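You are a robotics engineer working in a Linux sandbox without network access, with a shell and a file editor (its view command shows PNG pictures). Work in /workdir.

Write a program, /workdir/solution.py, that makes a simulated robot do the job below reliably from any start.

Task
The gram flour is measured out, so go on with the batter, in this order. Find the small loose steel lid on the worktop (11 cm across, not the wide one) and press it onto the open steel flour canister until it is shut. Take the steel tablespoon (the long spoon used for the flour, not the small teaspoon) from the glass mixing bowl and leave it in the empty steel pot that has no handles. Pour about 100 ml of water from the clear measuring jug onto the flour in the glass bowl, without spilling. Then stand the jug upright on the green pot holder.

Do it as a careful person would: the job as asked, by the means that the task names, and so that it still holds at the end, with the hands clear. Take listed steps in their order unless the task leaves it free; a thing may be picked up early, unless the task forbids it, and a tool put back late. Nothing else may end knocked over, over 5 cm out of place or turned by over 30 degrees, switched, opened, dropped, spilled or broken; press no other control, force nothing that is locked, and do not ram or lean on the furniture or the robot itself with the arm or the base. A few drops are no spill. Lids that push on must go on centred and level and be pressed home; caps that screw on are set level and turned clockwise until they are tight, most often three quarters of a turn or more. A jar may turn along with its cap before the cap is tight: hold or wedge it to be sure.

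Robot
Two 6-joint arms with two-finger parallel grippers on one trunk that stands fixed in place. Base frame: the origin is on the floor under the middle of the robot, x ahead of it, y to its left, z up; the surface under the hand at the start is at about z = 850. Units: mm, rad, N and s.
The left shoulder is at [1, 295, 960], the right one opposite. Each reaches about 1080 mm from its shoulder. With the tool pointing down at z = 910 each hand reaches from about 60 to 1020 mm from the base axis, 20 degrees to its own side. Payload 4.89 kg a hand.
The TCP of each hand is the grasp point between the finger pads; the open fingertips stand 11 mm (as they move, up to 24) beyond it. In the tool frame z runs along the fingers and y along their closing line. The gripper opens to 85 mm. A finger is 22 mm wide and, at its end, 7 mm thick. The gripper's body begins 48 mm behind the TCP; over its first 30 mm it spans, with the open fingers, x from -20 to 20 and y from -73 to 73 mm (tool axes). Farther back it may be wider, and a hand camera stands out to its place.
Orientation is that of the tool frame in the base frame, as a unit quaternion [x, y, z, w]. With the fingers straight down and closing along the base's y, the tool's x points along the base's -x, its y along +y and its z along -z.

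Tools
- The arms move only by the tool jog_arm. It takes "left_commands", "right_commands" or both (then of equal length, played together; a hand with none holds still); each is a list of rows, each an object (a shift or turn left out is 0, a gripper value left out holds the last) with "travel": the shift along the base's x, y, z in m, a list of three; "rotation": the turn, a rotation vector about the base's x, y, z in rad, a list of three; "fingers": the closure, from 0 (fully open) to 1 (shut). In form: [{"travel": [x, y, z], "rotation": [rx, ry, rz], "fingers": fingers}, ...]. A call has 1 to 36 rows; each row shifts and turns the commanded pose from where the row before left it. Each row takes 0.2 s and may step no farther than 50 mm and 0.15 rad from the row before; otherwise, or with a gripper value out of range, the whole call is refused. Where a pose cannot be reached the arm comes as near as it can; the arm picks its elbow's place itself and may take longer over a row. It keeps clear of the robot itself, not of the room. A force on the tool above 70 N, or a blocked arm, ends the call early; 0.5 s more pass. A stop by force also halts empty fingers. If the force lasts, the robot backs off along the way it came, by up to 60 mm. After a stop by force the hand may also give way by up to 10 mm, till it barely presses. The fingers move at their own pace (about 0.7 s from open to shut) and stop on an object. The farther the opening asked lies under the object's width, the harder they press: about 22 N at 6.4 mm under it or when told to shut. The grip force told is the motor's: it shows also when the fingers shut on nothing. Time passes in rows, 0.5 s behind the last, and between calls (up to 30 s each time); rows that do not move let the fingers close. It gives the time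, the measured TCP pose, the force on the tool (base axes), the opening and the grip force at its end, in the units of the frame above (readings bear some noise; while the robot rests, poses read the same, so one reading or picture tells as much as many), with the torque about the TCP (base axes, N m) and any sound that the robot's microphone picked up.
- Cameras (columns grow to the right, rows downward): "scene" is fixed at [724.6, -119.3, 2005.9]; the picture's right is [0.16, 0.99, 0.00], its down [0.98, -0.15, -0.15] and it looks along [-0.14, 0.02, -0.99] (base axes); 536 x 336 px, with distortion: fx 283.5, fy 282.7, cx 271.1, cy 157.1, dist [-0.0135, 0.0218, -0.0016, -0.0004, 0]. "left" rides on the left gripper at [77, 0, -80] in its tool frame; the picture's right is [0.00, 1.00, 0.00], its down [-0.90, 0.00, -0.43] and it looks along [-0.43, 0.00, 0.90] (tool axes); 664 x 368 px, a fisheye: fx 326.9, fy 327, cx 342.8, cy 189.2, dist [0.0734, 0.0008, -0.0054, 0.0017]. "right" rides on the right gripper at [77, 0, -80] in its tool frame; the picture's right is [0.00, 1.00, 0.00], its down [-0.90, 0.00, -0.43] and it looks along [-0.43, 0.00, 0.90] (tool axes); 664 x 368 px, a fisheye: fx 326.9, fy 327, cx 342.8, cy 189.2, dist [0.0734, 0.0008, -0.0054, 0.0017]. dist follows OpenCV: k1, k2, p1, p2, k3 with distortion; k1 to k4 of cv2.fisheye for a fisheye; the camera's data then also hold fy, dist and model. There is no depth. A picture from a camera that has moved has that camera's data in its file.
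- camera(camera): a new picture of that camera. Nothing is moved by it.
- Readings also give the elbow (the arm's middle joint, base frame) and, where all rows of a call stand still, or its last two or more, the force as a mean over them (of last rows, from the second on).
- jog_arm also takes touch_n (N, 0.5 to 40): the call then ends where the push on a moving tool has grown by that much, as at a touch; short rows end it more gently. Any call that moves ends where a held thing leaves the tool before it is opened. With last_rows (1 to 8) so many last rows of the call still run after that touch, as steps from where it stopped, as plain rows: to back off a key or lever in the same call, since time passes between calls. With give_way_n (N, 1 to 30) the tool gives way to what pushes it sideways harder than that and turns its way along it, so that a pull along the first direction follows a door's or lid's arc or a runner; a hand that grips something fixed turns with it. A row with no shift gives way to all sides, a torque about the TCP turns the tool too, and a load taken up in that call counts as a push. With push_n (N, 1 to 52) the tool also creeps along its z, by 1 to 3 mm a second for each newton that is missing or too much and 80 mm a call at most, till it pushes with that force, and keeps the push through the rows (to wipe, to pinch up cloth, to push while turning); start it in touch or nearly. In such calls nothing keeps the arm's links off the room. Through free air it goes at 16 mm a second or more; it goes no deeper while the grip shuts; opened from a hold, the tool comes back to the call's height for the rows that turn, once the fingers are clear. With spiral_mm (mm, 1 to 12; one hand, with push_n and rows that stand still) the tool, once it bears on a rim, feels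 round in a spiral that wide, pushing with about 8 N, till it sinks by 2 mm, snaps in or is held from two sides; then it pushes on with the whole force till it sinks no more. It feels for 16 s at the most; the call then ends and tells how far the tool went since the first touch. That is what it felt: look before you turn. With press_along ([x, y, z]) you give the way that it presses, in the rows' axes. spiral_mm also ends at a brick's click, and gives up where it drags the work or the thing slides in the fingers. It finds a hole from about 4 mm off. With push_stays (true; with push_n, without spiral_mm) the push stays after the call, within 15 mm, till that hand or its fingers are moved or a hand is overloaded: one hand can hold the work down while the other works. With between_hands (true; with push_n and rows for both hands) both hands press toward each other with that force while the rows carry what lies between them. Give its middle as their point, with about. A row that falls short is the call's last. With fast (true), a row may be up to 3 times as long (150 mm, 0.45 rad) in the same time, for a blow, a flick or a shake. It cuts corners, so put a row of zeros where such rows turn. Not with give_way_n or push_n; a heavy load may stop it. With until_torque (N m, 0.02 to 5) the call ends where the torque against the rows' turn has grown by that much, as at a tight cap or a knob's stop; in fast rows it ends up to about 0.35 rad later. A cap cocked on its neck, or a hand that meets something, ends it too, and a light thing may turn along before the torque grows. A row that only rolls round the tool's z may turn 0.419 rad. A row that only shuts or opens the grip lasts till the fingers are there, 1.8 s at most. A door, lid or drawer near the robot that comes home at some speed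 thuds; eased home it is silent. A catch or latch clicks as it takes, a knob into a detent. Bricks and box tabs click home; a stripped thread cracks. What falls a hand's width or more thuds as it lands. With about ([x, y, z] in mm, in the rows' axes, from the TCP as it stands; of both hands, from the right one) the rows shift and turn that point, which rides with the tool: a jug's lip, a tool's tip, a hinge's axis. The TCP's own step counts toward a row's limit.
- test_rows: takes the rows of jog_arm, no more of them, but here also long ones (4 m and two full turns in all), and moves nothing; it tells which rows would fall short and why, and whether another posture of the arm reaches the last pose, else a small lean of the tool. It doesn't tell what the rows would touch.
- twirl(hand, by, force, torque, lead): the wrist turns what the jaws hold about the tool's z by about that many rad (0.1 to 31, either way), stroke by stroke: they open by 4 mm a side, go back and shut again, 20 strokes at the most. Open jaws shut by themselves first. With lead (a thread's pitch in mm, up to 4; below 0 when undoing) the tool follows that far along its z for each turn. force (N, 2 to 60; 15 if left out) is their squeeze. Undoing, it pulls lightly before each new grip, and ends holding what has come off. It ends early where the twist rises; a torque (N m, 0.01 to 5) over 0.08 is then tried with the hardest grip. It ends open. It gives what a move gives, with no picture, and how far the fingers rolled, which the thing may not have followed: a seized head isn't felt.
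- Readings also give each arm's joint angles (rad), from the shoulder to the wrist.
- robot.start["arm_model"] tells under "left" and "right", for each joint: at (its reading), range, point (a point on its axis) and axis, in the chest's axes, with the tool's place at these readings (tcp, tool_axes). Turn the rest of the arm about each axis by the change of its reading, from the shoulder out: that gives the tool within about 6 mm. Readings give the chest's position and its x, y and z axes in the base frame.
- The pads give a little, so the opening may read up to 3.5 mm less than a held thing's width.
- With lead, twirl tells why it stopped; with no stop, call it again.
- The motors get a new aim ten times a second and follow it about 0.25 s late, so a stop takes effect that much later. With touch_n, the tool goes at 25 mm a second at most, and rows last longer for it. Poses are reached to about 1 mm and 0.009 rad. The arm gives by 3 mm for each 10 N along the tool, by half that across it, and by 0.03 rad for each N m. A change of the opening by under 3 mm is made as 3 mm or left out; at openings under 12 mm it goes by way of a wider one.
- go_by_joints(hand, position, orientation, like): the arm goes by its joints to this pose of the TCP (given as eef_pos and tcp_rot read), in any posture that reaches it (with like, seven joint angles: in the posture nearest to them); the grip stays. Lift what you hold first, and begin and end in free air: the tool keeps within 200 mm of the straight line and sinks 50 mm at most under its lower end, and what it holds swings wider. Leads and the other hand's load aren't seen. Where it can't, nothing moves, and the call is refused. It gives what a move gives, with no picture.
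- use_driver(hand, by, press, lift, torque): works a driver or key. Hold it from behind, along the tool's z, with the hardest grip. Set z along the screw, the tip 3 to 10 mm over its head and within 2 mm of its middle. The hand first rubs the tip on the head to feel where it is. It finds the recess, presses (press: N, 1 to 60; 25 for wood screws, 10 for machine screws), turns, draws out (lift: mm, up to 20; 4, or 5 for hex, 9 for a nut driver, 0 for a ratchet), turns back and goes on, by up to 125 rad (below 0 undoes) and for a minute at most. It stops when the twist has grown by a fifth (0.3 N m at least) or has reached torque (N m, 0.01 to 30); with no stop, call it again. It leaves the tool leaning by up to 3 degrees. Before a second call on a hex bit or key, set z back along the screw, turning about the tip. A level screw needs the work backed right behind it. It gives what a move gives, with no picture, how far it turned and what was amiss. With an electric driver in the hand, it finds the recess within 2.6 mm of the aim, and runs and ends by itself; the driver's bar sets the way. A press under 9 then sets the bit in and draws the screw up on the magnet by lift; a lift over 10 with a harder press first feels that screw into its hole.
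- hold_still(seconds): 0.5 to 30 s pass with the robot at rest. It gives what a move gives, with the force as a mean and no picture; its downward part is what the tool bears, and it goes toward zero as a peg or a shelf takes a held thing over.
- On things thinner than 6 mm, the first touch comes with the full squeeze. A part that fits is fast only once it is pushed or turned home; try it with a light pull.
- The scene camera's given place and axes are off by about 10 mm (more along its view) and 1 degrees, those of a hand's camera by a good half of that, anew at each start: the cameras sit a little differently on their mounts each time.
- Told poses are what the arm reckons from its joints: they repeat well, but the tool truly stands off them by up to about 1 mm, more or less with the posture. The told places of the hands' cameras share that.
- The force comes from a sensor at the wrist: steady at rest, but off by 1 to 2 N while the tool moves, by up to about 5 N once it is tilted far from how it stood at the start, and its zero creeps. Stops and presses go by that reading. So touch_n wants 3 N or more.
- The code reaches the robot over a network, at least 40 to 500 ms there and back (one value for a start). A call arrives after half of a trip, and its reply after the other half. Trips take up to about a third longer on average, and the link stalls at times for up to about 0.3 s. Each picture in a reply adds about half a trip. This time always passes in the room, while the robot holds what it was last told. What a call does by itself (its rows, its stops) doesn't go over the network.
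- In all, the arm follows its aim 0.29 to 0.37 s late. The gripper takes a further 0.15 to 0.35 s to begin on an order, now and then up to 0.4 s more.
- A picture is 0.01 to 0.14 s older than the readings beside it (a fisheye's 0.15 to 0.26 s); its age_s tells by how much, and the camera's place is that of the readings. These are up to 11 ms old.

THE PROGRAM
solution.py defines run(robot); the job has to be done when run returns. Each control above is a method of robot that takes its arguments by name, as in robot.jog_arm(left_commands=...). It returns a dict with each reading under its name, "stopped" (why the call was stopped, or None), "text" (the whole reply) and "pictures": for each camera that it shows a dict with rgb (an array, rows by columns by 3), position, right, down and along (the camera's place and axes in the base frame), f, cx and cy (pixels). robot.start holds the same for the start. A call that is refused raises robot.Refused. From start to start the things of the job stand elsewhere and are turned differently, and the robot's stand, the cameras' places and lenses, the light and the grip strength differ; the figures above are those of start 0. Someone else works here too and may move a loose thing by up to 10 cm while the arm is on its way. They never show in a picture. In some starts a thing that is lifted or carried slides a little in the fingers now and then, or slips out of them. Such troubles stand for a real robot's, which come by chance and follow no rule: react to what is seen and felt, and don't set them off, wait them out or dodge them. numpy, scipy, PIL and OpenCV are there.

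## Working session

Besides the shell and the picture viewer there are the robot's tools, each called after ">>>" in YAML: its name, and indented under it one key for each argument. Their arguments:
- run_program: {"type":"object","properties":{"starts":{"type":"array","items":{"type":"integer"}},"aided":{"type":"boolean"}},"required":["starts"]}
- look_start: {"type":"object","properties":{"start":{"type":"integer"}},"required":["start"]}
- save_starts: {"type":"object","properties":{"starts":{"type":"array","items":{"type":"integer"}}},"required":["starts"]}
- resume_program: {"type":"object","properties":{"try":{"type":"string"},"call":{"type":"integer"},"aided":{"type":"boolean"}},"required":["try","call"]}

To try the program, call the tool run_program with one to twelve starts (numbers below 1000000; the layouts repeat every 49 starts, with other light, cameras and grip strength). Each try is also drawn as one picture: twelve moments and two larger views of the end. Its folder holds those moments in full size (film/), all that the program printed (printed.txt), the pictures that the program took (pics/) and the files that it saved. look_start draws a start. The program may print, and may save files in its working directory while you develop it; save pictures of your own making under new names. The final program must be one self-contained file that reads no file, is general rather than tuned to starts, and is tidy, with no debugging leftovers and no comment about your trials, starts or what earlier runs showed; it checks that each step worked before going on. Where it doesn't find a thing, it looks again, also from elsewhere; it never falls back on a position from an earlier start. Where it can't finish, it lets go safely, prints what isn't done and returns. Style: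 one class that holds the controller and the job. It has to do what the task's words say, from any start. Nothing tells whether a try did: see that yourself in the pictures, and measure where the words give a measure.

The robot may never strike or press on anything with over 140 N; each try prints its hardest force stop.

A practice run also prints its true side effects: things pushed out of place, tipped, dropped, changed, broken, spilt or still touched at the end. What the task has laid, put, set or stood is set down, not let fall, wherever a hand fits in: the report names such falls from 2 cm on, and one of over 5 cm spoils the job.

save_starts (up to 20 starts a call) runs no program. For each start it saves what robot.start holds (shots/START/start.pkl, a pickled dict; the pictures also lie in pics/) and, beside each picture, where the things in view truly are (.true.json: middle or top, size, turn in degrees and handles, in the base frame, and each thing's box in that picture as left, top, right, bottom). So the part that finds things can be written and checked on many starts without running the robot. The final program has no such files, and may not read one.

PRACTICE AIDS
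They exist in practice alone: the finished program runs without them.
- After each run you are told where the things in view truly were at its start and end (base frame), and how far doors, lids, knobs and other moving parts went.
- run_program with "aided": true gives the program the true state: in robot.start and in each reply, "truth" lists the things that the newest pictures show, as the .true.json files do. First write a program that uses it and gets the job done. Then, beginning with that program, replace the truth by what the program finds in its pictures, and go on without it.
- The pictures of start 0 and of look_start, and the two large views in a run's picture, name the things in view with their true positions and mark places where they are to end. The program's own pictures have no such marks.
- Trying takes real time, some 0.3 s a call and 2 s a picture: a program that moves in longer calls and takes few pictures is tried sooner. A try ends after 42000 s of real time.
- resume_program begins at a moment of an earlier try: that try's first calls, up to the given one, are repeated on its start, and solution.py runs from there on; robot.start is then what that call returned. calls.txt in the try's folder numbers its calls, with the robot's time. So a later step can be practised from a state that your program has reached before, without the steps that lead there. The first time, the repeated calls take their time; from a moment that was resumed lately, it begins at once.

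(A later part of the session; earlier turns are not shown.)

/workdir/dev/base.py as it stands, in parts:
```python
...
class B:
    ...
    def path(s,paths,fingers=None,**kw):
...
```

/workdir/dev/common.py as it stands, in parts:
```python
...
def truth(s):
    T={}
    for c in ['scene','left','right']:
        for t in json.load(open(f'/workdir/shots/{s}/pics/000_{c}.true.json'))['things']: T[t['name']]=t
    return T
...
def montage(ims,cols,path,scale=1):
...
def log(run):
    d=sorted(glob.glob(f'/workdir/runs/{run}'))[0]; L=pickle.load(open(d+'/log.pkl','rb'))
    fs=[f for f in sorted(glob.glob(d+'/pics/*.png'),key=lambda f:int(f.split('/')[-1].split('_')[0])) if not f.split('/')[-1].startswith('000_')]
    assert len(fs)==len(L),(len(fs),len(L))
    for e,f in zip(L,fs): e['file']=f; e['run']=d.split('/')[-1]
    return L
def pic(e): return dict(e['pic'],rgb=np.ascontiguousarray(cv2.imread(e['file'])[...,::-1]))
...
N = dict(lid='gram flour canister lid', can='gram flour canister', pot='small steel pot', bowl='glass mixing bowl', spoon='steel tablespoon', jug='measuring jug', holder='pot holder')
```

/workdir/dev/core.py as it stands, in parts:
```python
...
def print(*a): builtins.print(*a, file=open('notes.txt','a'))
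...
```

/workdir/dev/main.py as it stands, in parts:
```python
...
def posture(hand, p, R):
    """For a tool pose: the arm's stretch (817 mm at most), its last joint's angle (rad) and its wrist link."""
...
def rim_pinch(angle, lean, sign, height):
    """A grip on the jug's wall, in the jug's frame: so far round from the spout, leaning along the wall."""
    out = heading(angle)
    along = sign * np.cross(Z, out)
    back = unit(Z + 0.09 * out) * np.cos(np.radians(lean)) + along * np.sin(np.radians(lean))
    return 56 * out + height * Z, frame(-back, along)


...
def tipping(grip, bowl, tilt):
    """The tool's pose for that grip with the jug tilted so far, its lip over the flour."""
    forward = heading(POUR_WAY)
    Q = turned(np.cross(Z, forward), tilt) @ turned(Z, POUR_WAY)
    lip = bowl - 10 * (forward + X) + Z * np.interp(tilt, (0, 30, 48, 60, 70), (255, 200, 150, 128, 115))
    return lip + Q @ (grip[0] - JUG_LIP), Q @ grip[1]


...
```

```bash
cd /workdir; sed -n 800,1200p dev/main.py
```

```text
    def squeeze_lid(self, newtons):
        for _ in range(4):
            lack = newtons - self.force("left") @ heading(self.sides["left"]) + self.rest_force
            if abs(lack) < 1.5:
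                break
            for hand, side in self.sides.items():
                self.trim[hand] -= heading(side) * np.clip(lack / 4, -1.5, 1.5)
            if not self.steer_lid([self.lid] * 3):
                break

    def true_up_lid(self):
        """Takes out what the arms give under the squeeze, without changing it."""
        axis = heading(self.sides["right"])
        off = {hand: pose[0] - self.pose(hand)[0] for hand, pose in self.lid_hands(*self.lid).items()}
        for hand in HANDS:
            self.trim[hand] += off[hand] - axis * ((off[hand] - off["left"]) @ axis)
        return self.steer_lid([self.lid] * 4)

    def held_lid(self, views):
        """Where the lid is seen to be, if it sits between the fingers as it should; else None."""
        centre, tilt = self.lid[0], self.lid[1] * np.cross(Z, heading(self.sides["right"]))
        seen = fit_lid(views, centre, tilt)
        if seen is None or apart(seen[0], centre) > 6 or abs(seen[0][2] - centre[2]) > 3.5:
            return None
        return seen[0] if np.linalg.norm(seen[1] - tilt) < 2.8 else None

    def take_lid(self):
        canister, lid = self.find("canister", "left"), self.find("lid", "left")
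        self.choose_sides(lid, canister)
        axis = heading(self.sides["right"])
        self.travel(self.lid_hands(lid + 175 * Z, standoff=25), 0.0)
        self.settle(self.lid_hands(lid + 135 * Z, standoff=8))
        lid = spot("lid", [self.view(hand) for hand in HANDS], lid, 30)
        if lid is None or apart(lid, self.at["lid"]) > 5:
            return False
        if self.move(self.lid_hands(lid + 30 * Z, standoff=8), step=5, rest=1, touch_n=6):
            return False
        self.settle(self.lid_hands(lid + 30 * Z, standoff=8))
        seen = fit_lid([self.view(hand) for hand in HANDS], lid)
        if seen is None or np.linalg.norm(seen[0] - lid) > 5:
            return False
        lid = at_height(seen[0], TOP)
        if self.move(self.lid_hands(lid, standoff=8), step=4, touch_n=6):
            return False
        self.shift("left", 10 * axis, step=2.5, rest=2)
        self.rest_force = self.force("left") @ -axis
        self.lid = (at_height(self.pose("left")[0], TOP) + LID_GRIP[0] * axis, 0.0)
        self.move({"right": self.lid_hands(self.lid[0], standoff=1.5)["right"]}, step=2, rest=1)
        self.trim = {hand: self.aim[hand][0] - pose[0] for hand, pose in self.lid_hands(*self.lid).items()}
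        self.squeeze_lid(6)
        if not self.carry_lid(self.lid[0] + 8 * Z, step=2, rest=1):
            return False
        self.squeeze_lid(15)
        self.true_up_lid()
        return self.held_lid([self.view(hand) for hand in HANDS]) is not None

    def aim_lid(self):
        """Holds the lid over the canister, where both are in view. Gives the aim that centres it on the rim."""
        for _ in range(4):
            if not self.carry_lid(self.at["canister"] + (HEIGHT["canister"] + 100) * Z, step=15, rest=3):
                return None
            views = [self.view(hand) for hand in HANDS]
            lid, before = self.held_lid(views), self.at["canister"]
            rim, quality = fit_edges(
                lambda x: [(view, ring(at_height(x, TOP), RIMS["canister"][0], HEIGHT["canister"], side, 124))
                           for view, side in zip(views, (self.sides[hand] for hand in HANDS))],
                before[:2], (5, 5), line=True)
            canister = at_height(rim, TOP) if quality > 0.5 else spot("canister", views, before)
            if lid is None or canister is None:
                return None
            self.at["canister"] = canister
            if quality > 0.5 and apart(canister, before) < 4:
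                return canister + HEIGHT["canister"] * Z + self.lid[0] - lid
        return None

    def hook_lid(self, rim):
        """Hooks the lid's low edge over the rim and levels it while drawing it along, so that the canister follows
        and stays centred. True if it then goes down freely till it is felt on its seat."""
        def hooked(drawn, tilt=LID_TILT, depth=3.5):
            return rim + drawn * heading(self.sides["left"]) + (52 * np.sin(np.radians(tilt)) - depth) * Z, tilt

        def load():
            return sum(self.force(hand)[2] for hand in HANDS)

        if not (self.carry_lid(*hooked(-7, 0, -20), step=12) and self.carry_lid(*hooked(-7, depth=-6), step=2.5, rest=3)
                and self.true_up_lid()):
            return False
        free = load()
        levelling = [hooked(3 + 2.5 * u, LID_TILT * (1 - u), 3.5 + 1.5 * u) for u in shares(24)]
        if not (self.carry_lid(*hooked(-7), step=1.5) and self.carry_lid(*hooked(3), rest=1) and self.steer_lid(levelling)
                and self.carry_lid(*hooked(1, 0, 5), rest=3)):  # back again, in case the canister leant instead of sliding
            return False
        if load() > free + 4:
            return False
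        return any(self.carry_lid(*hooked(1, 0, depth), rest=3) and load() > free + 3 for depth in (14, 15.5, 17))

    def seat_lid(self):
        """Sets the lid on the canister and lets go once it is seen to be down over the rim all round."""
        if not self.carry_lid(at_height(self.lid[0], TOP + HEIGHT["canister"] + 20), step=15):
            return False
        for _ in range(3):
            rim = self.aim_lid()
            if rim is None:
                return False
            if self.hook_lid(rim):
                seen = fit_lid([self.view(hand) for hand in HANDS], self.lid[0])
                if seen is not None and seen[0][2] + 56 * np.radians(np.linalg.norm(seen[1])) < rim[2] - 3:
                    self.at["lid"] = at_height(seen[0], TOP)
                    self.release_lid()
                    return True
            self.at["canister"] = at_height(self.lid[0], TOP)
            if not self.carry_lid(self.lid[0] + 20 * Z, self.lid[1], step=1.5):
                break
        return False

    def release_lid(self):
        """Moves the hands apart, and then up over the canister."""
        self.aim.update({hand: self.pose(hand) for hand in HANDS})
        self.lid = None
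        self.move({hand: (self.aim[hand][0] + 9 * heading(side), leaning(side, LID_LEAN))
                   for hand, side in self.sides.items()}, step=3)
        self.lift_hands()

    def lift_hands(self):
        self.move({hand: (at_height(p, max(p[2], TOP + 195)), R) for hand, (p, R) in self.aim.items()}, step=12)

    def put_lid_back(self):
        """Sets the lid down where it was taken from, if it is still in the hands, and draws them back."""
        if self.lid is None:
            self.lift_hands()
            return
        seen = fit_lid([self.view(hand) for hand in HANDS], self.lid[0])
        if seen is not None and seen[0][2] > TOP + 3:
            sunk = self.lid[0][2] - seen[0][2]
            if apart(self.lid[0], self.at["lid"]) > 15:
                high = TOP + HEIGHT["canister"] + 25
                self.carry_lid(at_height(self.lid[0], max(self.lid[0][2], high)), step=10)
                self.carry_lid(at_height(self.at["lid"], high), step=12)
            self.carry_lid(at_height(self.lid[0], TOP + max(sunk, 0) + 1), step=8, rest=1)
        self.release_lid()

    def press_lid(self):
        """Presses the lid's middle with closed fingers till it snaps home or is felt to have sunk."""
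        self.park("right")
        over = (self.at["lid"] + (HEIGHT["canister"] + 42) * Z, leaning(self.sides["left"], 0))
        self.move({"left": raised(over, 60)}, fingers=1.0)

        def feel():
            self.settle({"left": over})
            touched = self.shift("left", -22 * Z, step=3, touch_n=4)
            return self.pose("left")[0][2] if touched else None

        loose = now = feel()
        for newtons in (48, 52, 52):
            if now is None:
                break
            self.play({"left": [self.aim["left"]] * 12}, push_n=newtons)
            snapped = "snap" in self.state["text"]
            self.aim["left"] = self.pose("left")
            self.shift("left", 35 * Z, step=8, rest=1)
            now = feel()
            if now is not None and now < TOP + HEIGHT["canister"] + 30 and (snapped or now < loose - 0.7):
                self.park("left")
                return
        raise RuntimeError("the lid did not go home")

    # The spoon

    def move_spoon(self):
        self.find("pot holder", "right")
        self.find("pot", "right")
        for _ in range(5):
            lean = self.take_spoon()
            if lean is not None and self.lay_spoon(lean):
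                return
            self.let_go()
            self.withdraw("right")
        raise RuntimeError("the tablespoon could not be moved")

    def take_spoon(self):
        """Pinches the end of the handle by its edges and lifts it out. Gives the tool's lean, or None."""
        bowl = self.find("bowl", "right")
        views = [self.view("right")] + [self.look("right", bowl + 90 * Z, 270, side, 28) for side in (-45, 45)]
        handle = spot_handle(views, "bowl", bowl)
        if handle is None:
            return None

        def grasp(lean):
            along = heading(handle[3]) * np.cos(np.radians(handle[4])) + Z * np.sin(np.radians(handle[4]))
            return backed((handle[:3] - 17 * along, leaning(handle[3], lean)), -3)

        def lifted(lean):
            p, R = grasp(lean)
            return [(p + out * heading(handle[3]) + up * Z, R) for out, up in ((12, 15), (45, 90), (130, 180))]

        lean = next((lean for lean in range(0, 30, 3)
                     if leeway("right", [backed(grasp(lean), 90), grasp(lean)] + lifted(lean)) > 5), 30)
        self.travel({"right": backed(grasp(lean), 90)}, 0.45)
        self.settle({"right": backed(grasp(lean), 90)})
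        view = self.view("right")
        seen, quality = fit_handle([view], handle)
        if quality < 0.4 or apart(seen, handle) > 5:
            return None
        handle = fit_handle(views + [view], handle)[0]
        self.move({"right": backed(grasp(lean), 40)}, step=12)
        if self.move({"right": grasp(lean)}, step=5, touch_n=5):
            return None
        self.grip("right", 1.0)
        if self.holds() and all(self.carry(pose, step=step) for pose, step in zip(lifted(lean), (5, 15, 25))):
            return lean
        return None

    def lay_spoon(self, lean):
        """Stands the spoon's bowl in the pot with the handle over the rim, and checks that it stays there."""
        for _ in range(4):
            pot = self.at["pot"]

            def merit(side):
                room = min(apart(pot + 110 * heading(side), self.at[name]) for name in ("canister", "pot holder"))
                return min(room, 150) - 0.1 * abs(wrapped(side - homeward("right", pot)))

            side = max(range(-180, 180, 10), key=merit)
            over = (pot + 97 * heading(side) + 280 * Z, leaning(side, lean - 10))
            self.travel({"right": over})
            self.settle({"right": over})
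            seen = spot("pot", [self.view("right")], pot)
            if seen is not None and apart(seen, pot) < 4:
                break
            if seen is None:
                self.park_with_spoon()
                seen = self.watch("pot", "left", pot)
                self.park("left")
            self.at["pot"] = pot if seen is None else seen
        else:
            return False
        if not self.carry(raised(over, -115), step=20):
            return False
        self.set_down(80, 0.5)
        pot = self.find("pot", "right")
        views = [self.look("right", pot + 60 * heading(side) + 90 * Z, 240, wrapped(side - homeward("right", pot)) + turn, 25)
                 for turn in (-35, 35)]
        return spot_handle(views, "pot", pot, side + np.arange(-45, 45, 1.5)) is not None

    def park_with_spoon(self):
        self.travel({"right": (np.array([500.0, -330.0, TOP + 350]), self.aim["right"][1])})

    # The jug

    def locate_jug(self):
        """Finds the standing jug and the way that its spout points. Gives the water in it in ml, or None."""
        for attempt in range(3):
            foot = self.find("jug", "right")
            views = [self.view("right")]
            views += [self.look("right", foot + 70 * Z, 300, side - 12 * attempt, 42) for side in (10, -55)]
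            foot, way, quality = fit_jug(views, foot, spout_way(views, foot))
            if quality > 0.55:
                self.at["jug"], self.spout = at_height(foot, self.at["jug"][2]), wrapped(way)
                return water_in_jug(views[1:], self.at["jug"])
        raise RuntimeError("the jug was not seen clearly")

    def take_jug(self, grip):
        """Pinches the jug's wall. False if the jug is no longer there or the pinch is empty."""
        pose = holding(grip, self.at["jug"], self.spout)
        self.travel({"right": backed(pose, 130)}, 0.56)
        self.settle({"right": backed(pose, 75)})
        foot, way, quality = fit_jug([self.view("right")], self.at["jug"], self.spout)
        if quality > 0.3 and apart(foot, self.at["jug"]) < 5 and not self.move({"right": pose}, step=6, touch_n=5):
            self.grip("right", 1.0)
            if self.holds():
                return True
            self.grip("right", 0.56)
        self.withdraw("right")
        return False

    def shift_jug(self, goal, turns, lift, onto=None):
        """Carries the jug upright to a place on the worktop, or onto the named thing, and stands it there."""
        foot, way = self.at["jug"], self.spout
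        others = [(self.at[name], RIMS[name][-1]) for name in ("bowl", "pot")]
        grip, turn = plan_jug_carry(foot, way, goal, turns, others)
        if not self.take_jug(grip):
            return
        course = [raised(holding(grip, *jug_course(foot, way, goal, turn, u)), lift)
                  for u in shares(max(abs(turn) / 4.5, apart(foot, goal) / 16), ease=True, rest=2)]
        if self.carry(raised(holding(grip, foot, way), lift), 10) and self.carry_along(course):
            seen = spot(onto, [self.view("right")], self.at[onto]) if onto else None
            if seen is not None and apart(seen, goal) > 15:
                goal = at_height(seen, goal[2])
                self.carry(raised(holding(grip, goal, way + turn), lift), 12)
            self.carry(raised(holding(grip, goal, way + turn), min(lift, 40)), 12)
            self.at["jug"] = goal
        self.set_down(self.pose("right")[0][2] - TOP - grip[0][2] + 5, 0.56)

    def pour_water(self):
        """Brings the jug to where the arm can pour from, then pours in goes and reads the level after each."""
        bowl = self.find("bowl", "right")
        full, meant, extra = None, None, 0.0
        for _ in range(10):
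            water = self.locate_jug()
            if water is None:
                continue
            full = water if full is None else full
            if full - water > POUR_ML - 13:
                print(f"Poured about {full - water:.0f} ml.")
                return
            if meant is not None:
                extra, meant = extra + np.clip(water - meant, 0, 30), None
            stand, turn = bowl + [-150, -190, 0], wrapped(POUR_WAY - self.spout)
            if abs(turn) > 12 or apart(self.at["jug"], stand) > 25:
                self.shift_jug(stand, (turn, turn - np.copysign(360, turn)), 28)
            elif self.pour(bowl, tilt_that_keeps(full - POUR_ML - extra)):
                meant = full - POUR_ML
            else:
                bowl = self.find("bowl", "right")
        raise RuntimeError("the water could not be measured out")

    def pour(self, bowl, tilt):
        """Tips the jug so far over the bowl and stands it back. False if it was not tipped that far."""
        grip = rim_pinch(-153, 28, 1, 124)
        if not self.take_jug(grip):
            return False
        firm = self.width()
        lifted = raised(holding(grip, self.at["jug"], self.spout), 110)
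        near = (tipping(grip, bowl, 28)[0] - 60 * X + 25 * Z, tipping(grip, bowl, 28)[1])
        way, tipped = [lifted], False
        if self.carry(lifted, 16) and self.carry(near, 16, rest=2):
            way.append(near)
            score, seen = candidates([self.view("right")], "bowl", bowl, 120, 1.25, 1)[0]
            if score > 1.1 and apart(seen, bowl) < 22 and self.carry(tipping(grip, bowl, 38), 16, rest=1):
                way.append(tipping(grip, bowl, 38))
                slack = firm - self.width()  # a jug that has slid down reads thinner and hangs steeper
                if slack < 1.5:
                    tilt -= 0.7 * max(slack, 0)
                    tipped = self.carry_along([tipping(grip, bowl, 38 + u * (tilt - 38))
                                               for u in shares(2 * (tilt - 38), rest=15)])
        if self.holds():
            for pose in way[::-1] + [raised(lifted, -65)]:
                self.carry(pose, 16)
        self.set_down(55, 0.62)
        return tipped

    def stand_jug(self):
        holder = self.find("pot holder", "right")
        for _ in range(4):
            self.shift_jug(holder + HEIGHT["pot holder"] * Z, range(-90, 91, 30), 110, "pot holder")
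            holder = self.find("pot holder", "right")
            if apart(self.find("jug", "right"), holder) < 30:
                return
            self.locate_jug()
        raise RuntimeError("the jug could not be stood on the pot holder")


def run(robot):
    Cook(robot).work()
```

```bash
cd /workdir; cat dev/tail.py dev/build.py dev/rep.sh dev/common.py; ls runs/029_start36 runs/029_start36/film; cat runs/029_start36/notes.txt | tail -40
```

```text
# ---- dev logging ----
import builtins, pickle, sys, traceback, time
np.set_printoptions(precision=1, suppress=True, linewidth=200)
LOG, TRUTH, CUR = [], {}, {}
NAMES = {'lid': 'gram flour canister lid', 'canister': 'gram flour canister', 'pot': 'small steel pot', 'bowl': 'glass mixing bowl', 'spoon': 'steel tablespoon', 'jug': 'measuring jug', 'pot holder': 'pot holder'}
def note(*a): builtins.print('%5.0f' % CUR['c'].state['time_s'], *a, file=open('notes.txt', 'a'))
def short(v):
    if isinstance(v, (tuple, list)): return '(' + ' '.join(short(x) for x in v) + ')'
    if isinstance(v, np.ndarray): return str(v) if v.ndim == 1 else 'M'
    if isinstance(v, dict): return 'V'
    if isinstance(v, (float, np.floating)): return '%.2f' % v
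    return str(v)[:30]
def true(n):
    t = TRUTH.get(NAMES[n]); return '' if not t else 'T%s y%d t%d' % ([int(x) for x in t['centre']], t['yaw'], t['tilt'])
class Spy:
    def __init__(s, r): s.r = r; s.start = r.start; s.Refused = r.Refused
    def see(s, reply):
        t = reply.get('truth') or []
        for t in (t['things'] if isinstance(t, dict) else t):
            o = TRUTH.get(t['name']); TRUTH[t['name']] = t
            if o and t['name'] not in ('soup spoon', NAMES['lid'], NAMES['spoon'], NAMES['jug']) and np.linalg.norm(np.array(o['centre']) - t['centre']) > 3: note('MOVED', t['name'], o['centre'], t['centre'])
        who = '/'.join(f.name for f in traceback.extract_stack()[:-2] if f.name in TOPS)
        if reply.get('stopped'): note('STOP' if 'as much as' not in reply['stopped'] else 'touch', who, reply['stopped'][:62] if 'as much as' not in reply['stopped'] else '', 'z %.1f %.1f' % (reply['left_eef_pos'][2], reply['right_eef_pos'][2]), 'w%.1f' % reply['right_gripper_width'])
        x = [l for l in reply['text'].split('\n') if not l.startswith(('left', 'right', 'chest', 'time', 'stopped', 'taken', 'truth')) and l]
        if x: note('TEXT', who, str(x)[:200])
        return reply
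    def jog_arm(s, **k): return s.see(s.r.jog_arm(**k))
    def test_rows(s, **k):
        r = s.r.test_rows(**k); note('test', r['text'][:150]); return r
    def camera(s, **k): return s.see(s.r.camera(**k))
    def __getattr__(s, n): return getattr(s.r, n)
TOPS = {n for n in dir(Cook) if n not in ('work', 'rows', 'play', 'move', 'shift', 'view', 'close_canister', 'move_spoon', 'steer_lid') and not n.startswith('_')}
_view = Cook.view
def view(self, camera):
    v = _view(self, camera); p = self.state['pictures'][camera]
    who = '/'.join(f.name for f in traceback.extract_stack()[:-1] if f.name in TOPS)
    LOG.append(dict(tag=who, cam=camera, mount=self.mount[camera], at=dict(self.at), spout=self.spout, sides=dict(self.sides), lid=self.lid, pic={k: x for k, x in p.items() if k != 'rgb'}, truth=dict(TRUTH), read={k: x for k, x in self.state.items() if k not in ('pictures', 'truth', 'arm_model', 'text')}))
    v['n'] = len(LOG) - 1
    return v
Cook.view = view
_play = Cook.play
def play(self, paths, *a, **k):
    r = _play(self, paths, *a, **k)
    if self.lid is not None:
        ax = heading(self.sides['right']); B = np.array([ax, np.cross(Z, ax), Z]); c = self.lid[0]; q = self.state
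        builtins.print('%5.0f' % q['time_s'], traceback.extract_stack()[-3].name[:9].ljust(9), 'z%.0f t%.1f' % (c[2], self.lid[1]), 'L', B @ (self.pose('left')[0] - c), 'R', B @ (self.pose('right')[0] - c), 'F', B @ self.force('left'), B @ self.force('right'), 'w', q['left_gripper_width'], q['right_gripper_width'], 'g', q['left_grip_force'], q['right_grip_force'], 'STOP' if r else '', file=open('lid.txt', 'a'))
    if self.lid is None and self.holds(): builtins.print('%5.0f' % self.state['time_s'], '/'.join(f.name for f in traceback.extract_stack() if f.name in TOPS)[-40:], self.pose('right')[0], 'w', self.width(), 'F', self.force('right'), 'T', self.state['right_wrist_torque'], file=open('held.txt', 'a'))
    for h in paths:
        gap = np.linalg.norm(self.pose(h)[0] - paths[h][-1][0])
        if r in (None, 'out of reach') and gap > (8 if self.lid is None else 14) and 'push_n' not in k: note('SHORT', h, round(gap), '/'.join(f.name for f in traceback.extract_stack() if f.name in TOPS), paths[h][-1][0])
    return r
Cook.play = play
def spy(owner, name, thing=None, args=0):
    f = getattr(owner, name) if owner else globals()[name]
    def g(*a, **k):
        r = f(*a, **k); n = thing(a) if callable(thing) else thing
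        note(' ' if not owner else '>', name, '#%d' % (len(LOG) - 1), short(a[bool(owner):bool(owner) + args]) if args else '', '=', short(r), true(n) if n else '', 'w%.1f' % CUR['c'].width() if owner and n in ('jug', 'spoon') else '', '')
        if name == 'take_lid': note('side', CUR['c'].sides['right'])
        return r
    setattr(owner, name, g) if owner else globals().__setitem__(name, g)
spy(None, 'spot', lambda a: a[0], 1); spy(None, 'fit_mount'); spy(None, 'fit_lid', 'lid'); spy(None, 'spot_handle', 'spoon'); spy(None, 'water_in_jug'); spy(None, 'fit_jug', 'jug')
for n, t, k in (('take_lid', 'lid', 0), ('hook_lid', 'lid', 0), ('seat_lid', 'lid', 0), ('press_lid', 'lid', 0), ('take_spoon', 'spoon', 0), ('lay_spoon', 'spoon', 0), ('take_jug', 'jug', 0), ('shift_jug', 'jug', 1), ('pour', 'jug', 2), ('survey', None, 1)):
    if hasattr(Cook, n): spy(Cook, n, t, k)
def run(robot):
    c = CUR['c'] = Cook(Spy(robot))
    try: c.work()
    finally: pickle.dump(LOG, open('log.pkl', 'wb'))
import sys
s=open('/workdir/dev/main.py').read()
if 'final' not in sys.argv: s+=open('/workdir/dev/tail.py').read()
for a in sys.argv[1:]:
    if a=='lid': s+='\nCook.move_spoon = Cook.pour_water = Cook.stand_jug = lambda s: None\n'
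    elif a.endswith('.py'): s+='\n'+open('/workdir/dev/'+a).read()
open('/workdir/solution.py','w').write(s); compile(s,'s','exec')
#!/bin/bash
# condensed report of a run
for d in $(ls -d /workdir/runs/$1_start* | sort -t t -k3 -n); do echo "== ${d##*/}: $(head -1 $d/printed.txt | cut -c1-120)"; grep -E "STOP|SHORT|MOVED|> (take_lid|hook_lid|seat_lid|take_spoon|lay_spoon|take_jug|pour) .*= (False|None)|= None|survey" $d/notes.txt | grep -vE "press_lid|shift_jug #|survey #0|MOVED gram" | sed -e 's/stopped in row//' -e 's/the held thing left the tool/LEFT/' | cut -c1-140 | head -${2:-12}; echo "   ml:" $(grep water_in $d/notes.txt | awk '{print int($5)}') "| tilt" $(grep "> pour " $d/notes.txt | sed 's/.*\] \([0-9.]*\)) = \(.\).*/\1\2/') "| jugs" $(grep -c "> shift_jug" $d/notes.txt); done
import json,glob,pickle,numpy as np,cv2
def truth(s):
    T={}
    for c in ['scene','left','right']:
        for t in json.load(open(f'/workdir/shots/{s}/pics/000_{c}.true.json'))['things']: T[t['name']]=t
    return T
def start(s): return pickle.load(open(f'/workdir/shots/{s}/start.pkl','rb'))
def montage(ims,cols,path,scale=1):
    h=max(i.shape[0] for i in ims); w=max(i.shape[1] for i in ims)
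    rows=(len(ims)+cols-1)//cols
    M=np.zeros((rows*h,cols*w,3),np.uint8)
    for k,i in enumerate(ims):
        if i.ndim==2: i=np.dstack([i]*3)
        M[k//cols*h:k//cols*h+i.shape[0],k%cols*w:k%cols*w+i.shape[1]]=i
    if scale!=1: M=cv2.resize(M,None,fx=scale,fy=scale,interpolation=cv2.INTER_CUBIC)
    cv2.imwrite(path,M[...,::-1])
def load(run,name):
    return pickle.load(open(glob.glob(f'/workdir/runs/{run}*/**/{name}.pkl',recursive=True)[0],'rb'))
from scipy.spatial.transform import Rotation as Rot
np.set_printoptions(precision=2, suppress=True, linewidth=160)
def project(p,P):
    P=np.asarray(P,float); d=P-p['position']
    x,y,z=d@p['right'],d@p['down'],d@p['along']; k=p['dist']
    if p['model']=='fisheye':
        r=np.hypot(x,y)+1e-9; t=np.arctan2(r,z); t2=t*t
        s=t*(1+t2*(k[0]+t2*(k[1]+t2*(k[2]+t2*k[3]))))/r
        u,v=x*s,y*s
    else:
        x,y=x/z,y/z; r2=x*x+y*y; s=1+r2*(k[0]+r2*(k[1]+r2*k[4]))
        u=x*s+2*k[2]*x*y+k[3]*(r2+2*x*x); v=y*s+k[2]*(r2+2*y*y)+2*k[3]*x*y
    return np.stack([p['f']*u+p['cx'],p['fy']*v+p['cy']],-1)
def ray(p,uv):
    uv=np.asarray(uv,float).reshape(-1,1,2); K=np.array([[p['f'],0,p['cx']],[0,p['fy'],p['cy']],[0,0,1]])
    if p['model']=='fisheye': n=cv2.fisheye.undistortPoints(uv,K,np.array(p['dist'],float))
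    else: n=cv2.undistortPoints(uv,K,np.array(p['dist'],float))
    n=n.reshape(-1,2); d=n[:,:1]*p['right']+n[:,1:]*p['down']+p['along']
    return d/np.linalg.norm(d,axis=1,keepdims=True)
def onplane(p,uv,z):
    d=ray(p,uv); return p['position']+d*((z-p['position'][2])/d[:,2:])
def tri(obs):
    A=np.zeros((3,3)); b=np.zeros(3)
    for p,uv in obs:
        d=ray(p,uv)[0]; M=np.eye(3)-np.outer(d,d); A+=M; b+=M@p['position']
    return np.linalg.solve(A,b)
def ortho(p,c,half,z,res=0.5):
    g=np.arange(-half,half,res)+res/2
    X,Y=np.meshgrid(c[0]+g,c[1]+g,indexing='ij')
    uv=project(p,np.stack([X,Y,np.full_like(X,z)],-1)).astype(np.float32)
    return cv2.remap(p['rgb'],uv[...,0],uv[...,1],cv2.INTER_CUBIC)
def circle(c,r,z,n=72):
    a=np.linspace(0,2*np.pi,n); return np.stack([c[0]+r*np.cos(a),c[1]+r*np.sin(a),np.full(n,z)],-1)
def big(p,k=2,gamma=1):
    im=cv2.resize(p['rgb'],None,fx=k,fy=k,interpolation=cv2.INTER_CUBIC)
    return np.ascontiguousarray((255*(im/255.)**gamma).astype(np.uint8))
def dots(im,p,P,k=2,col=(0,255,0)):
    for u,v in project(p,np.reshape(P,(-1,3))): cv2.circle(im,(int(((u+.5)*k-.5)*16),int(((v+.5)*k-.5)*16)),14,col,-1,cv2.LINE_AA,4)
def log(run):
    d=sorted(glob.glob(f'/workdir/runs/{run}'))[0]; L=pickle.load(open(d+'/log.pkl','rb'))
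    fs=[f for f in sorted(glob.glob(d+'/pics/*.png'),key=lambda f:int(f.split('/')[-1].split('_')[0])) if not f.split('/')[-1].startswith('000_')]
    assert len(fs)==len(L),(len(fs),len(L))
    for e,f in zip(L,fs): e['file']=f; e['run']=d.split('/')[-1]
    return L
def pic(e): return dict(e['pic'],rgb=np.ascontiguousarray(cv2.imread(e['file'])[...,::-1]))
import os
def runs(pat='0*'): return [d.split('/')[-1] for d in sorted(glob.glob('/workdir/runs/'+pat)) if os.path.exists(d+'/log.pkl')]
N = dict(lid='gram flour canister lid', can='gram flour canister', pot='small steel pot', bowl='glass mixing bowl', spoon='steel tablespoon', jug='measuring jug', holder='pot holder')
runs/029_start36:
calls.txt
film
film.png
held.txt
lid.txt
log.pkl
notes.txt
pics
printed.txt
solution.py

runs/029_start36/film:
00_0s.png
01_23s.png
02_51s.png
03_71s.png
04_94s.png
05_123s.png
06_159s.png
07_199s.png
08_247s.png
09_293s.png
10_366s.png
11_437s.png
  294 > take_jug #57  = True T[836, -245, 923] y180 t0 w5.3 
  306 touch pour_water/shift_jug/set_down  z 1319.5 965.5 w5.3
  313 > shift_jug #57 ([ 850.7 -220.6  850. ]) = None T[854, -205, 922] y80 t0 w38.1 
  318   spot #58 (jug) = [ 852.3 -218.4  850. ] T[854, -205, 922] y80 t0  
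  320   spot #59 (jug) = [ 852.1 -218.5  850. ] T[854, -205, 922] y80 t0  
  325   fit_jug #62  = ([ 851.9 -218.5  849.6] 258.83 0.74) T[854, -205, 922] y80 t0  
  325   water_in_jug #62  = 442.27   
  330   fit_jug #63  = ([ 849.8 -218.8  849.7] -103.50 0.68) T[854, -205, 922] y80 t0  
  336 > take_jug #63  = True T[854, -204, 923] y80 t1 w7.3 
  339 MOVED glass mixing bowl [1003.0, -31.0, 890.0] [1006.0, -28.0, 890.0]
  348 SHORT right 12 pour_water/pour/carry/carry_along [ 986.5   92.2 1087.2]
  349 SHORT right 10 pour_water/pour/carry/carry_along [ 986.5   92.2 1087.2]
  349 MOVED used soup spoon [1029.0, 133.0, 869.0] [1017.0, 114.0, 869.0]
  349 STOP pour_water/pour/carry/carry_along stopped in row 7 (right hand): the held thing left the tool; t z 1319.6 1121.6 w0.0
  351 MOVED chopped onion bowl [800.0, 200.0, 868.0] [797.0, 202.0, 868.0]
  363 > pour #64 ([1000.7  -30.6  850. ] 61.18) = False T[867, 166, 932] y97 t14 w31.9 
  366   spot #65 (bowl) = [1003.8  -27.2  850. ] T[1006, -28, 890] y-95 t0  
  367   spot #66 (bowl) = [1004.3  -26.6  850. ] T[1006, -28, 890] y-95 t0  
  370   spot #67 (jug) = None T[867, 166, 932] y97 t14  
  371   spot #68 (jug) = None T[867, 166, 932] y97 t14  
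  374   spot #69 (jug) = [877.6 156.8 850. ] T[867, 166, 932] y97 t14  
  376   spot #70 (jug) = None T[867, 166, 932] y97 t14  
  380   spot #71 (jug) = None T[867, 166, 932] y97 t14  
  384 > survey #72 (230) = None   
  388   spot #73 (jug) = None T[867, 166, 932] y97 t14  
  390   spot #74 (jug) = None T[867, 166, 932] y97 t14  
  393   spot #75 (jug) = [860.7 143.9 850. ] T[867, 166, 932] y97 t14  
  395   spot #76 (jug) = [883.8 149.2 850. ] T[867, 166, 932] y97 t14  
  397   spot #77 (jug) = [885.7 148.4 850. ] T[867, 166, 932] y97 t14  
  402   fit_jug #80  = ([884.6 147.1 852.6] 126.49 0.48) T[867, 166, 932] y97 t14  
  405   spot #81 (jug) = None T[867, 166, 932] y97 t14  
  408   spot #82 (jug) = None T[867, 166, 932] y97 t14  
  411   spot #83 (jug) = None T[867, 166, 932] y97 t14  
  414   spot #84 (jug) = [473.6 -78.9 850. ] T[867, 166, 932] y97 t14  
  416   spot #85 (jug) = [460.1 -51.2 850. ] T[867, 166, 932] y97 t14  
  418   spot #86 (jug) = [457.3 -52.7 850. ] T[867, 166, 932] y97 t14  
  423   fit_jug #89  = ([456.  -54.  849.7] 51.40 0.39) T[867, 166, 932] y97 t14  
  427   spot #90 (jug) = [456.3 -52.7 850. ] T[867, 166, 932] y97 t14  
  428   spot #91 (jug) = [456.4 -52.6 850. ] T[867, 166, 932] y97 t14  
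  434   fit_jug #94  = ([455.1 -53.8 852.2] 64.39 0.38) T[867, 166, 932] y97 t14  
```

```bash
cd /workdir; cat runs/029_start36/held.txt | tail -22; grep -n "" runs/029_start36/calls.txt | sed -n '205,250p' | cut -c1-160; cat runs/029_start36/printed.txt
```

```text
  236 take_spoon/grip [908.9 -93.7 948. ] w 16.8 F [-1.  -0.9 -1.1] T [0.13, -0.14, 0.04]
  238 take_spoon/carry/carry_along [897.9 -97.7 962.5] w 16.8 F [-0.9 -0.7 -1.9] T [0.1, -0.17, 0.01]
  241 take_spoon/carry/carry_along [ 867.  -110.8 1037.4] w 16.8 F [-0.7 -0.9 -1.8] T [0.14, -0.11, 0.01]
  243 take_spoon/carry/carry_along [ 789.3 -143.2 1127.3] w 16.8 F [-0.9 -0.7 -2. ] T [0.1, -0.14, 0.02]
  246 lay_spoon/travel [ 395.   -95.8 1129.3] w 16.8 F [-0.1 -0.1 -0.6] T [0.0, -0.01, 0.0]
  247 lay_spoon/settle [ 394.1  -95.4 1130. ] w 16.8 F [ 0.2  0.2 -0.8] T [-0.06, 0.03, -0.02]
  248 lay_spoon/settle [ 394.1  -95.4 1129.9] w 16.8 F [ 0.2  0.  -0.5] T [-0.04, 0.03, -0.01]
  251 lay_spoon/carry/carry_along [ 394.1  -95.  1015.4] w 16.5 F [0.  0.2 0. ] T [-0.06, 0.01, 0.0]
  256 lay_spoon/set_down [393.8 -95.1 959.9] w 3.1 F [-0.3 -0.1 -0.4] T [0.0, -0.04, 0.01]
  294 pour_water/shift_jug/take_jug/grip [ 827.4 -296.   965.5] w 5.3 F [-0.5  0.4  0. ] T [-0.27, 0.12, 0.03]
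  296 pour_water/shift_jug/carry/carry_along [ 827.4 -296.1  993.4] w 5.3 F [ 0.  -0.2 -6.9] T [-0.26, 0.11, 0.0]
  305 pour_water/shift_jug/carry_along [ 804.1 -187.7  993.7] w 5.3 F [ 0.  -0.9 -5.8] T [0.28, 0.24, 0.02]
  306 pour_water/shift_jug/carry/carry_along [ 804.1 -187.8  993.7] w 5.3 F [ 0.  -0.5 -6. ] T [0.22, 0.24, 0.03]
  309 pour_water/shift_jug/set_down [ 804.4 -187.1  965.5] w 5.3 F [ 0.1 -0.7 -3.9] T [0.25, 0.19, 0.01]
  336 pour_water/pour/take_jug/grip [ 835.7 -164.4  973.7] w 7.3 F [-3.7 -1.4 -2.4] T [0.69, -0.11, 0.16]
  339 pour_water/pour/carry/carry_along [ 835.9 -164.7 1083.8] w 3.9 F [-1.8 -2.4 -8.9] T [0.39, -0.4, 0.14]
  346 pour_water/pour/carry/carry_along [ 927.4  100.2 1117.6] w 2.8 F [ -3.3  -2.4 -10.5] T [0.48, -0.68, 0.01]
  348 pour_water/pour/carry/carry_along [ 975.4   92.  1091.2] w 2.8 F [ -4.   -1.6 -11.6] T [0.49, -0.79, -0.16]
  349 pour_water/pour/carry/carry_along [ 976.8   92.  1090. ] w 2.8 F [ -4.   -1.6 -11.8] T [0.53, -0.82, -0.15]
205:205 348.0 s jog_arm
206:206 348.9 s jog_arm
207:207 351.3 s jog_arm
208:208 357.6 s jog_arm
209:209 359.7 s jog_arm
210:210 361.6 s jog_arm
211:211 363.2 s jog_arm
212:212 365.7 s jog_arm
213:213 365.7 s camera
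214:214 367.2 s jog_arm
215:215 367.2 s camera
216:216 369.6 s jog_arm
217:217 369.6 s camera
218:218 371.1 s jog_arm
219:219 371.2 s camera
220:220 374.3 s jog_arm
221:221 374.3 s camera
222:222 376.2 s jog_arm
223:223 376.3 s camera
224:224 379.6 s jog_arm
225:225 379.7 s camera
226:226 382.2 s jog_arm
227:227 382.2 s camera
228:228 384.4 s jog_arm
229:229 387.9 s jog_arm
230:230 387.9 s camera
231:231 390.2 s jog_arm
232:232 390.3 s camera
233:233 393.2 s jog_arm
234:234 393.3 s camera
235:235 395.2 s jog_arm
236:236 395.2 s camera
237:237 396.8 s jog_arm
238:238 396.8 s camera
239:239 397.1 s camera
240:240 399.6 s jog_arm
241:241 399.7 s camera
242:242 402.4 s jog_arm
243:243 402.5 s camera
244:244 405.1 s jog_arm
245:245 405.1 s camera
246:246 408.5 s jog_arm
247:247 408.5 s camera
248:248 411.2 s jog_arm
249:249 411.3 s camera
250:250 414.0 s jog_arm
Stopped: the jug was not seen clearly. Not done: pour 100 ml of water onto the flour; stand the jug on the pot holder.
```

View /workdir/runs/029_start36/film.png

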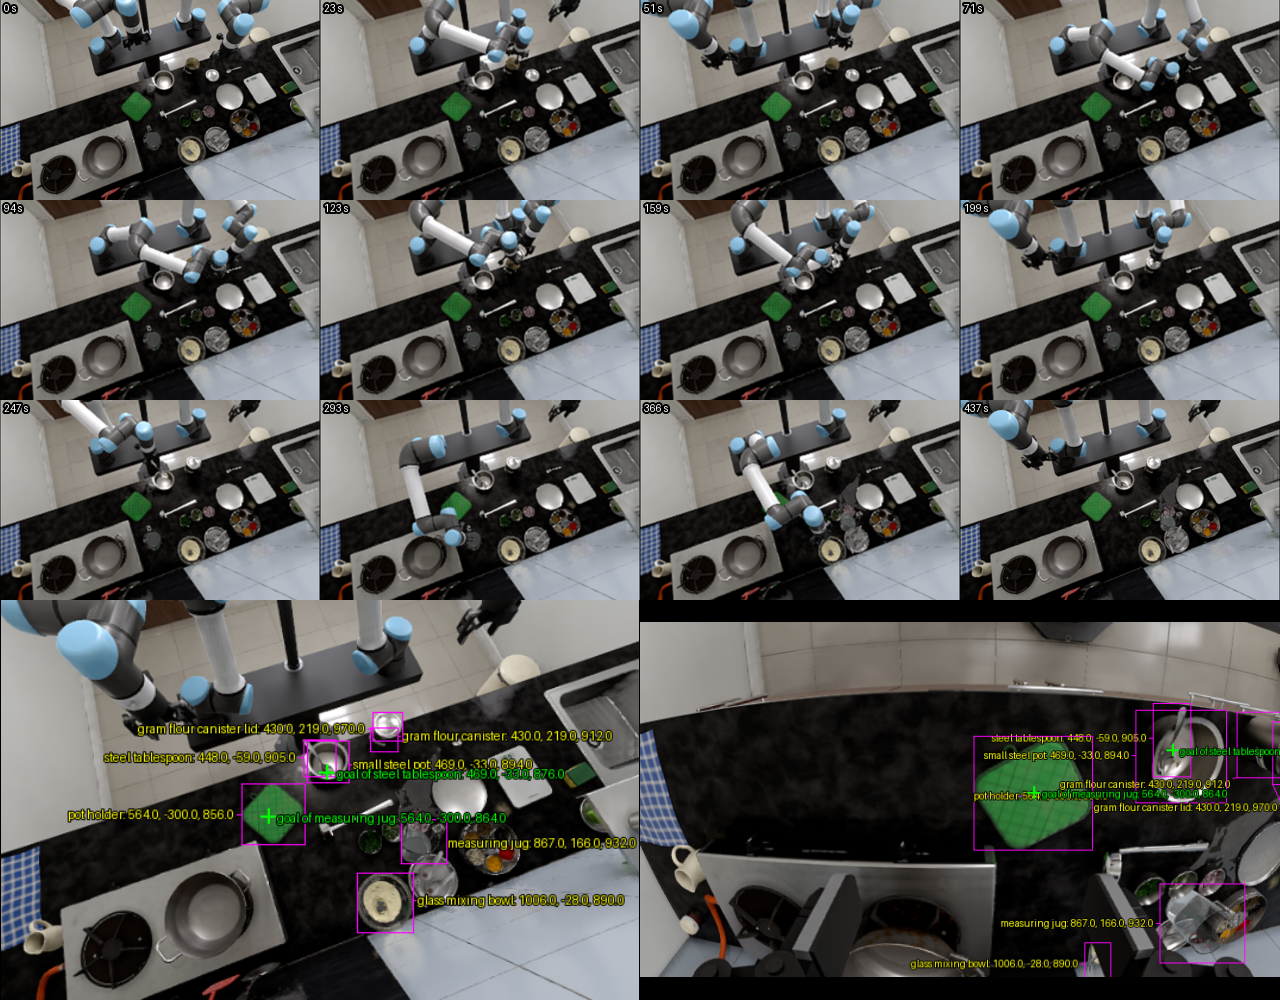

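```bash
cd /workdir; for d in runs/029_start* runs/023_start*; do echo "== $d $(grep water_in $d/notes.txt | awk '{print int($5)}' | tr '\n' ' ')"; [ -f $d/held.txt ] && grep "pour/" $d/held.txt | awk '{for(i=1;i<=NF;i++) if($i=="w") printf "%s ", $(i+1)}'; echo; done | head -60; python3 - <<'E'
import sys; sys.path.insert(0,'dev')
from common import *
L=log('029_start36')
for i in (63,64): print(L[i]['tag'], L[i]['read']['right_grip_force'])
L2=log('029_start34')
k=[i for i,e in enumerate(L2) if e['tag'].endswith('pour')]
print(k)
montage([pic(L[63])['rgb'],pic(L[64])['rgb'],pic(L2[k[0]-1])['rgb'],pic(L2[k[0]])['rgb']],2,'viz/a.png')
E
```

```text
== runs/029_start14 443 442 346 
7.0 7.0 7.0 7.0 7.0 7.0 7.0 5.9 5.9 5.9 
== runs/029_start17 347 347 250 
7.0 7.0 7.0 7.0 7.0 7.0 7.0 6.7 6.7 6.7 
== runs/029_start2 439 439 333 
7.3 7.3 7.3 7.3 7.3 7.3 7.3 7.3 7.3 7.3 
== runs/029_start32 466 468 385 378 
7.2 7.2 6.8 6.8 6.8 6.8 6.8 6.8 6.8 6.8 6.4 6.4 6.0 6.0 6.4 6.4 6.4 6.4 6.4 6.4 
== runs/029_start34 339 338 228 
7.1 7.1 7.1 7.1 7.1 7.1 7.1 7.1 7.1 7.1 
== runs/029_start36 442 442 
7.3 3.9 2.8 2.8 2.8 
== runs/029_start37 362 359 257 
7.0 7.0 7.0 7.0 7.0 7.0 7.0 6.7 6.7 6.7 
== runs/029_start39 0 430 428 328 
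7.0 7.0 7.0 7.0 7.0 7.0 7.0 7.0 7.0 7.0 
== runs/029_start41 396 394 299 
7.2 7.2 7.2 7.2 7.2 7.2 7.2 7.2 7.2 7.2 
== runs/029_start42 367 365 273 
7.2 7.2 6.4 6.4 6.4 6.4 6.4 6.4 6.4 6.4 
== runs/029_start5 381 382 380 282 
7.2 7.2 7.2 7.2 7.2 7.2 7.2 7.2 7.2 7.2 
== runs/029_start6 357 353 263 
7.0 7.0 7.0 7.0 7.0 7.0 7.0 6.4 6.4 6.4 
== runs/023_start20 

== runs/023_start21 336 339 243 245 

== runs/023_start22 390 388 390 293 287 

== runs/023_start23 429 426 341 334 

== runs/023_start24 454 455 357 360 

== runs/023_start25 391 390 299 296 

== runs/023_start26 422 421 331 0 

== runs/023_start27 398 394 294 285 

== runs/023_start28 467 466 357 354 

== runs/023_start29 364 364 257 265 

== runs/023_start30 

== runs/023_start31 416 409 309 310 

pour_water/pour/take_jug 0.2
pour_water/pour 25.2
[56]
```

View /workdir/viz/a.png

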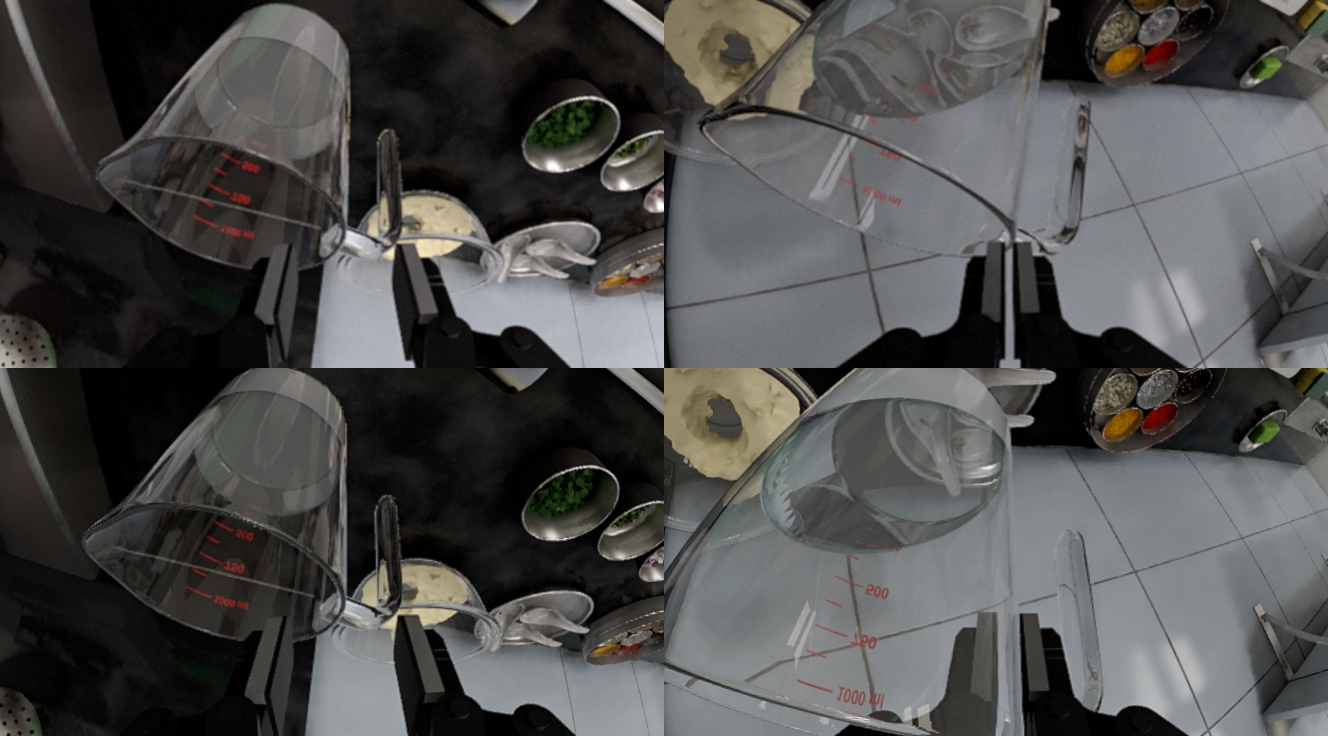

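```bash
cd /workdir/dev; cat > r1.py <<'E'
from main import *
np.set_printoptions(precision=0, suppress=True, linewidth=200)
grip = rim_pinch(-153, 28, 1, 124)
for dx in (-50,0,50):
  for dy in (-50,0,50):
    bowl=np.array([952+dx,-81+dy,850.])
    near = (tipping(grip, bowl, 28)[0] - 60 * X + 25 * Z, tipping(grip, bowl, 28)[1])
    print(dx,dy,np.array([posture('right',*near)[0]]+[posture('right',*tipping(grip,bowl,t))[0] for t in (28,38,45,50,55,60,65,70)]))
E
python3 r1.py; python3 - <<'E'
import sys; sys.path.insert(0,'/workdir/dev')
from common import *
import collections
d=collections.defaultdict(list)
for s in range(49):
    d[tuple(int(round(x/50)*50) for x in np.array(truth(s)[N['bowl']]['centre'][:2])-[952,-81])].append(s)
for k in sorted(d): print(k,d[k])
E
```

```text
-50 -50 [677. 719. 695. 680. 671. 665. 661. 660. 661.]
-50 0 [699. 740. 715. 700. 691. 684. 679. 677. 678.]
-50 50 [724. 764. 738. 722. 712. 705. 700. 697. 697.]
0 -50 [719. 763. 740. 726. 718. 713. 709. 709. 711.]
0 0 [740. 783. 759. 745. 736. 730. 726. 725. 726.]
0 50 [764. 806. 781. 766. 757. 751. 746. 744. 743.]
50 -50 [762. 808. 786. 773. 765. 760. 758. 757. 760.]
50 0 [783. 827. 804. 790. 783. 777. 774. 773. 774.]
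50 50 [805. 849. 825. 811. 802. 796. 792. 790. 791.]
(-50, -50) [21, 26, 27, 48]
(-50, 0) [6, 12, 13, 17, 20, 24, 34, 43, 44, 45]
(-50, 50) [18, 33]
(0, -50) [0, 2, 19, 23, 28, 32]
(0, 0) [3, 4, 5, 7, 10, 22, 25, 35, 37]
(0, 50) [1, 11, 29, 30, 31, 38, 39, 41]
(50, -50) [40, 47]
(50, 0) [8, 9, 14, 15, 16, 42]
(50, 50) [36, 46]
```

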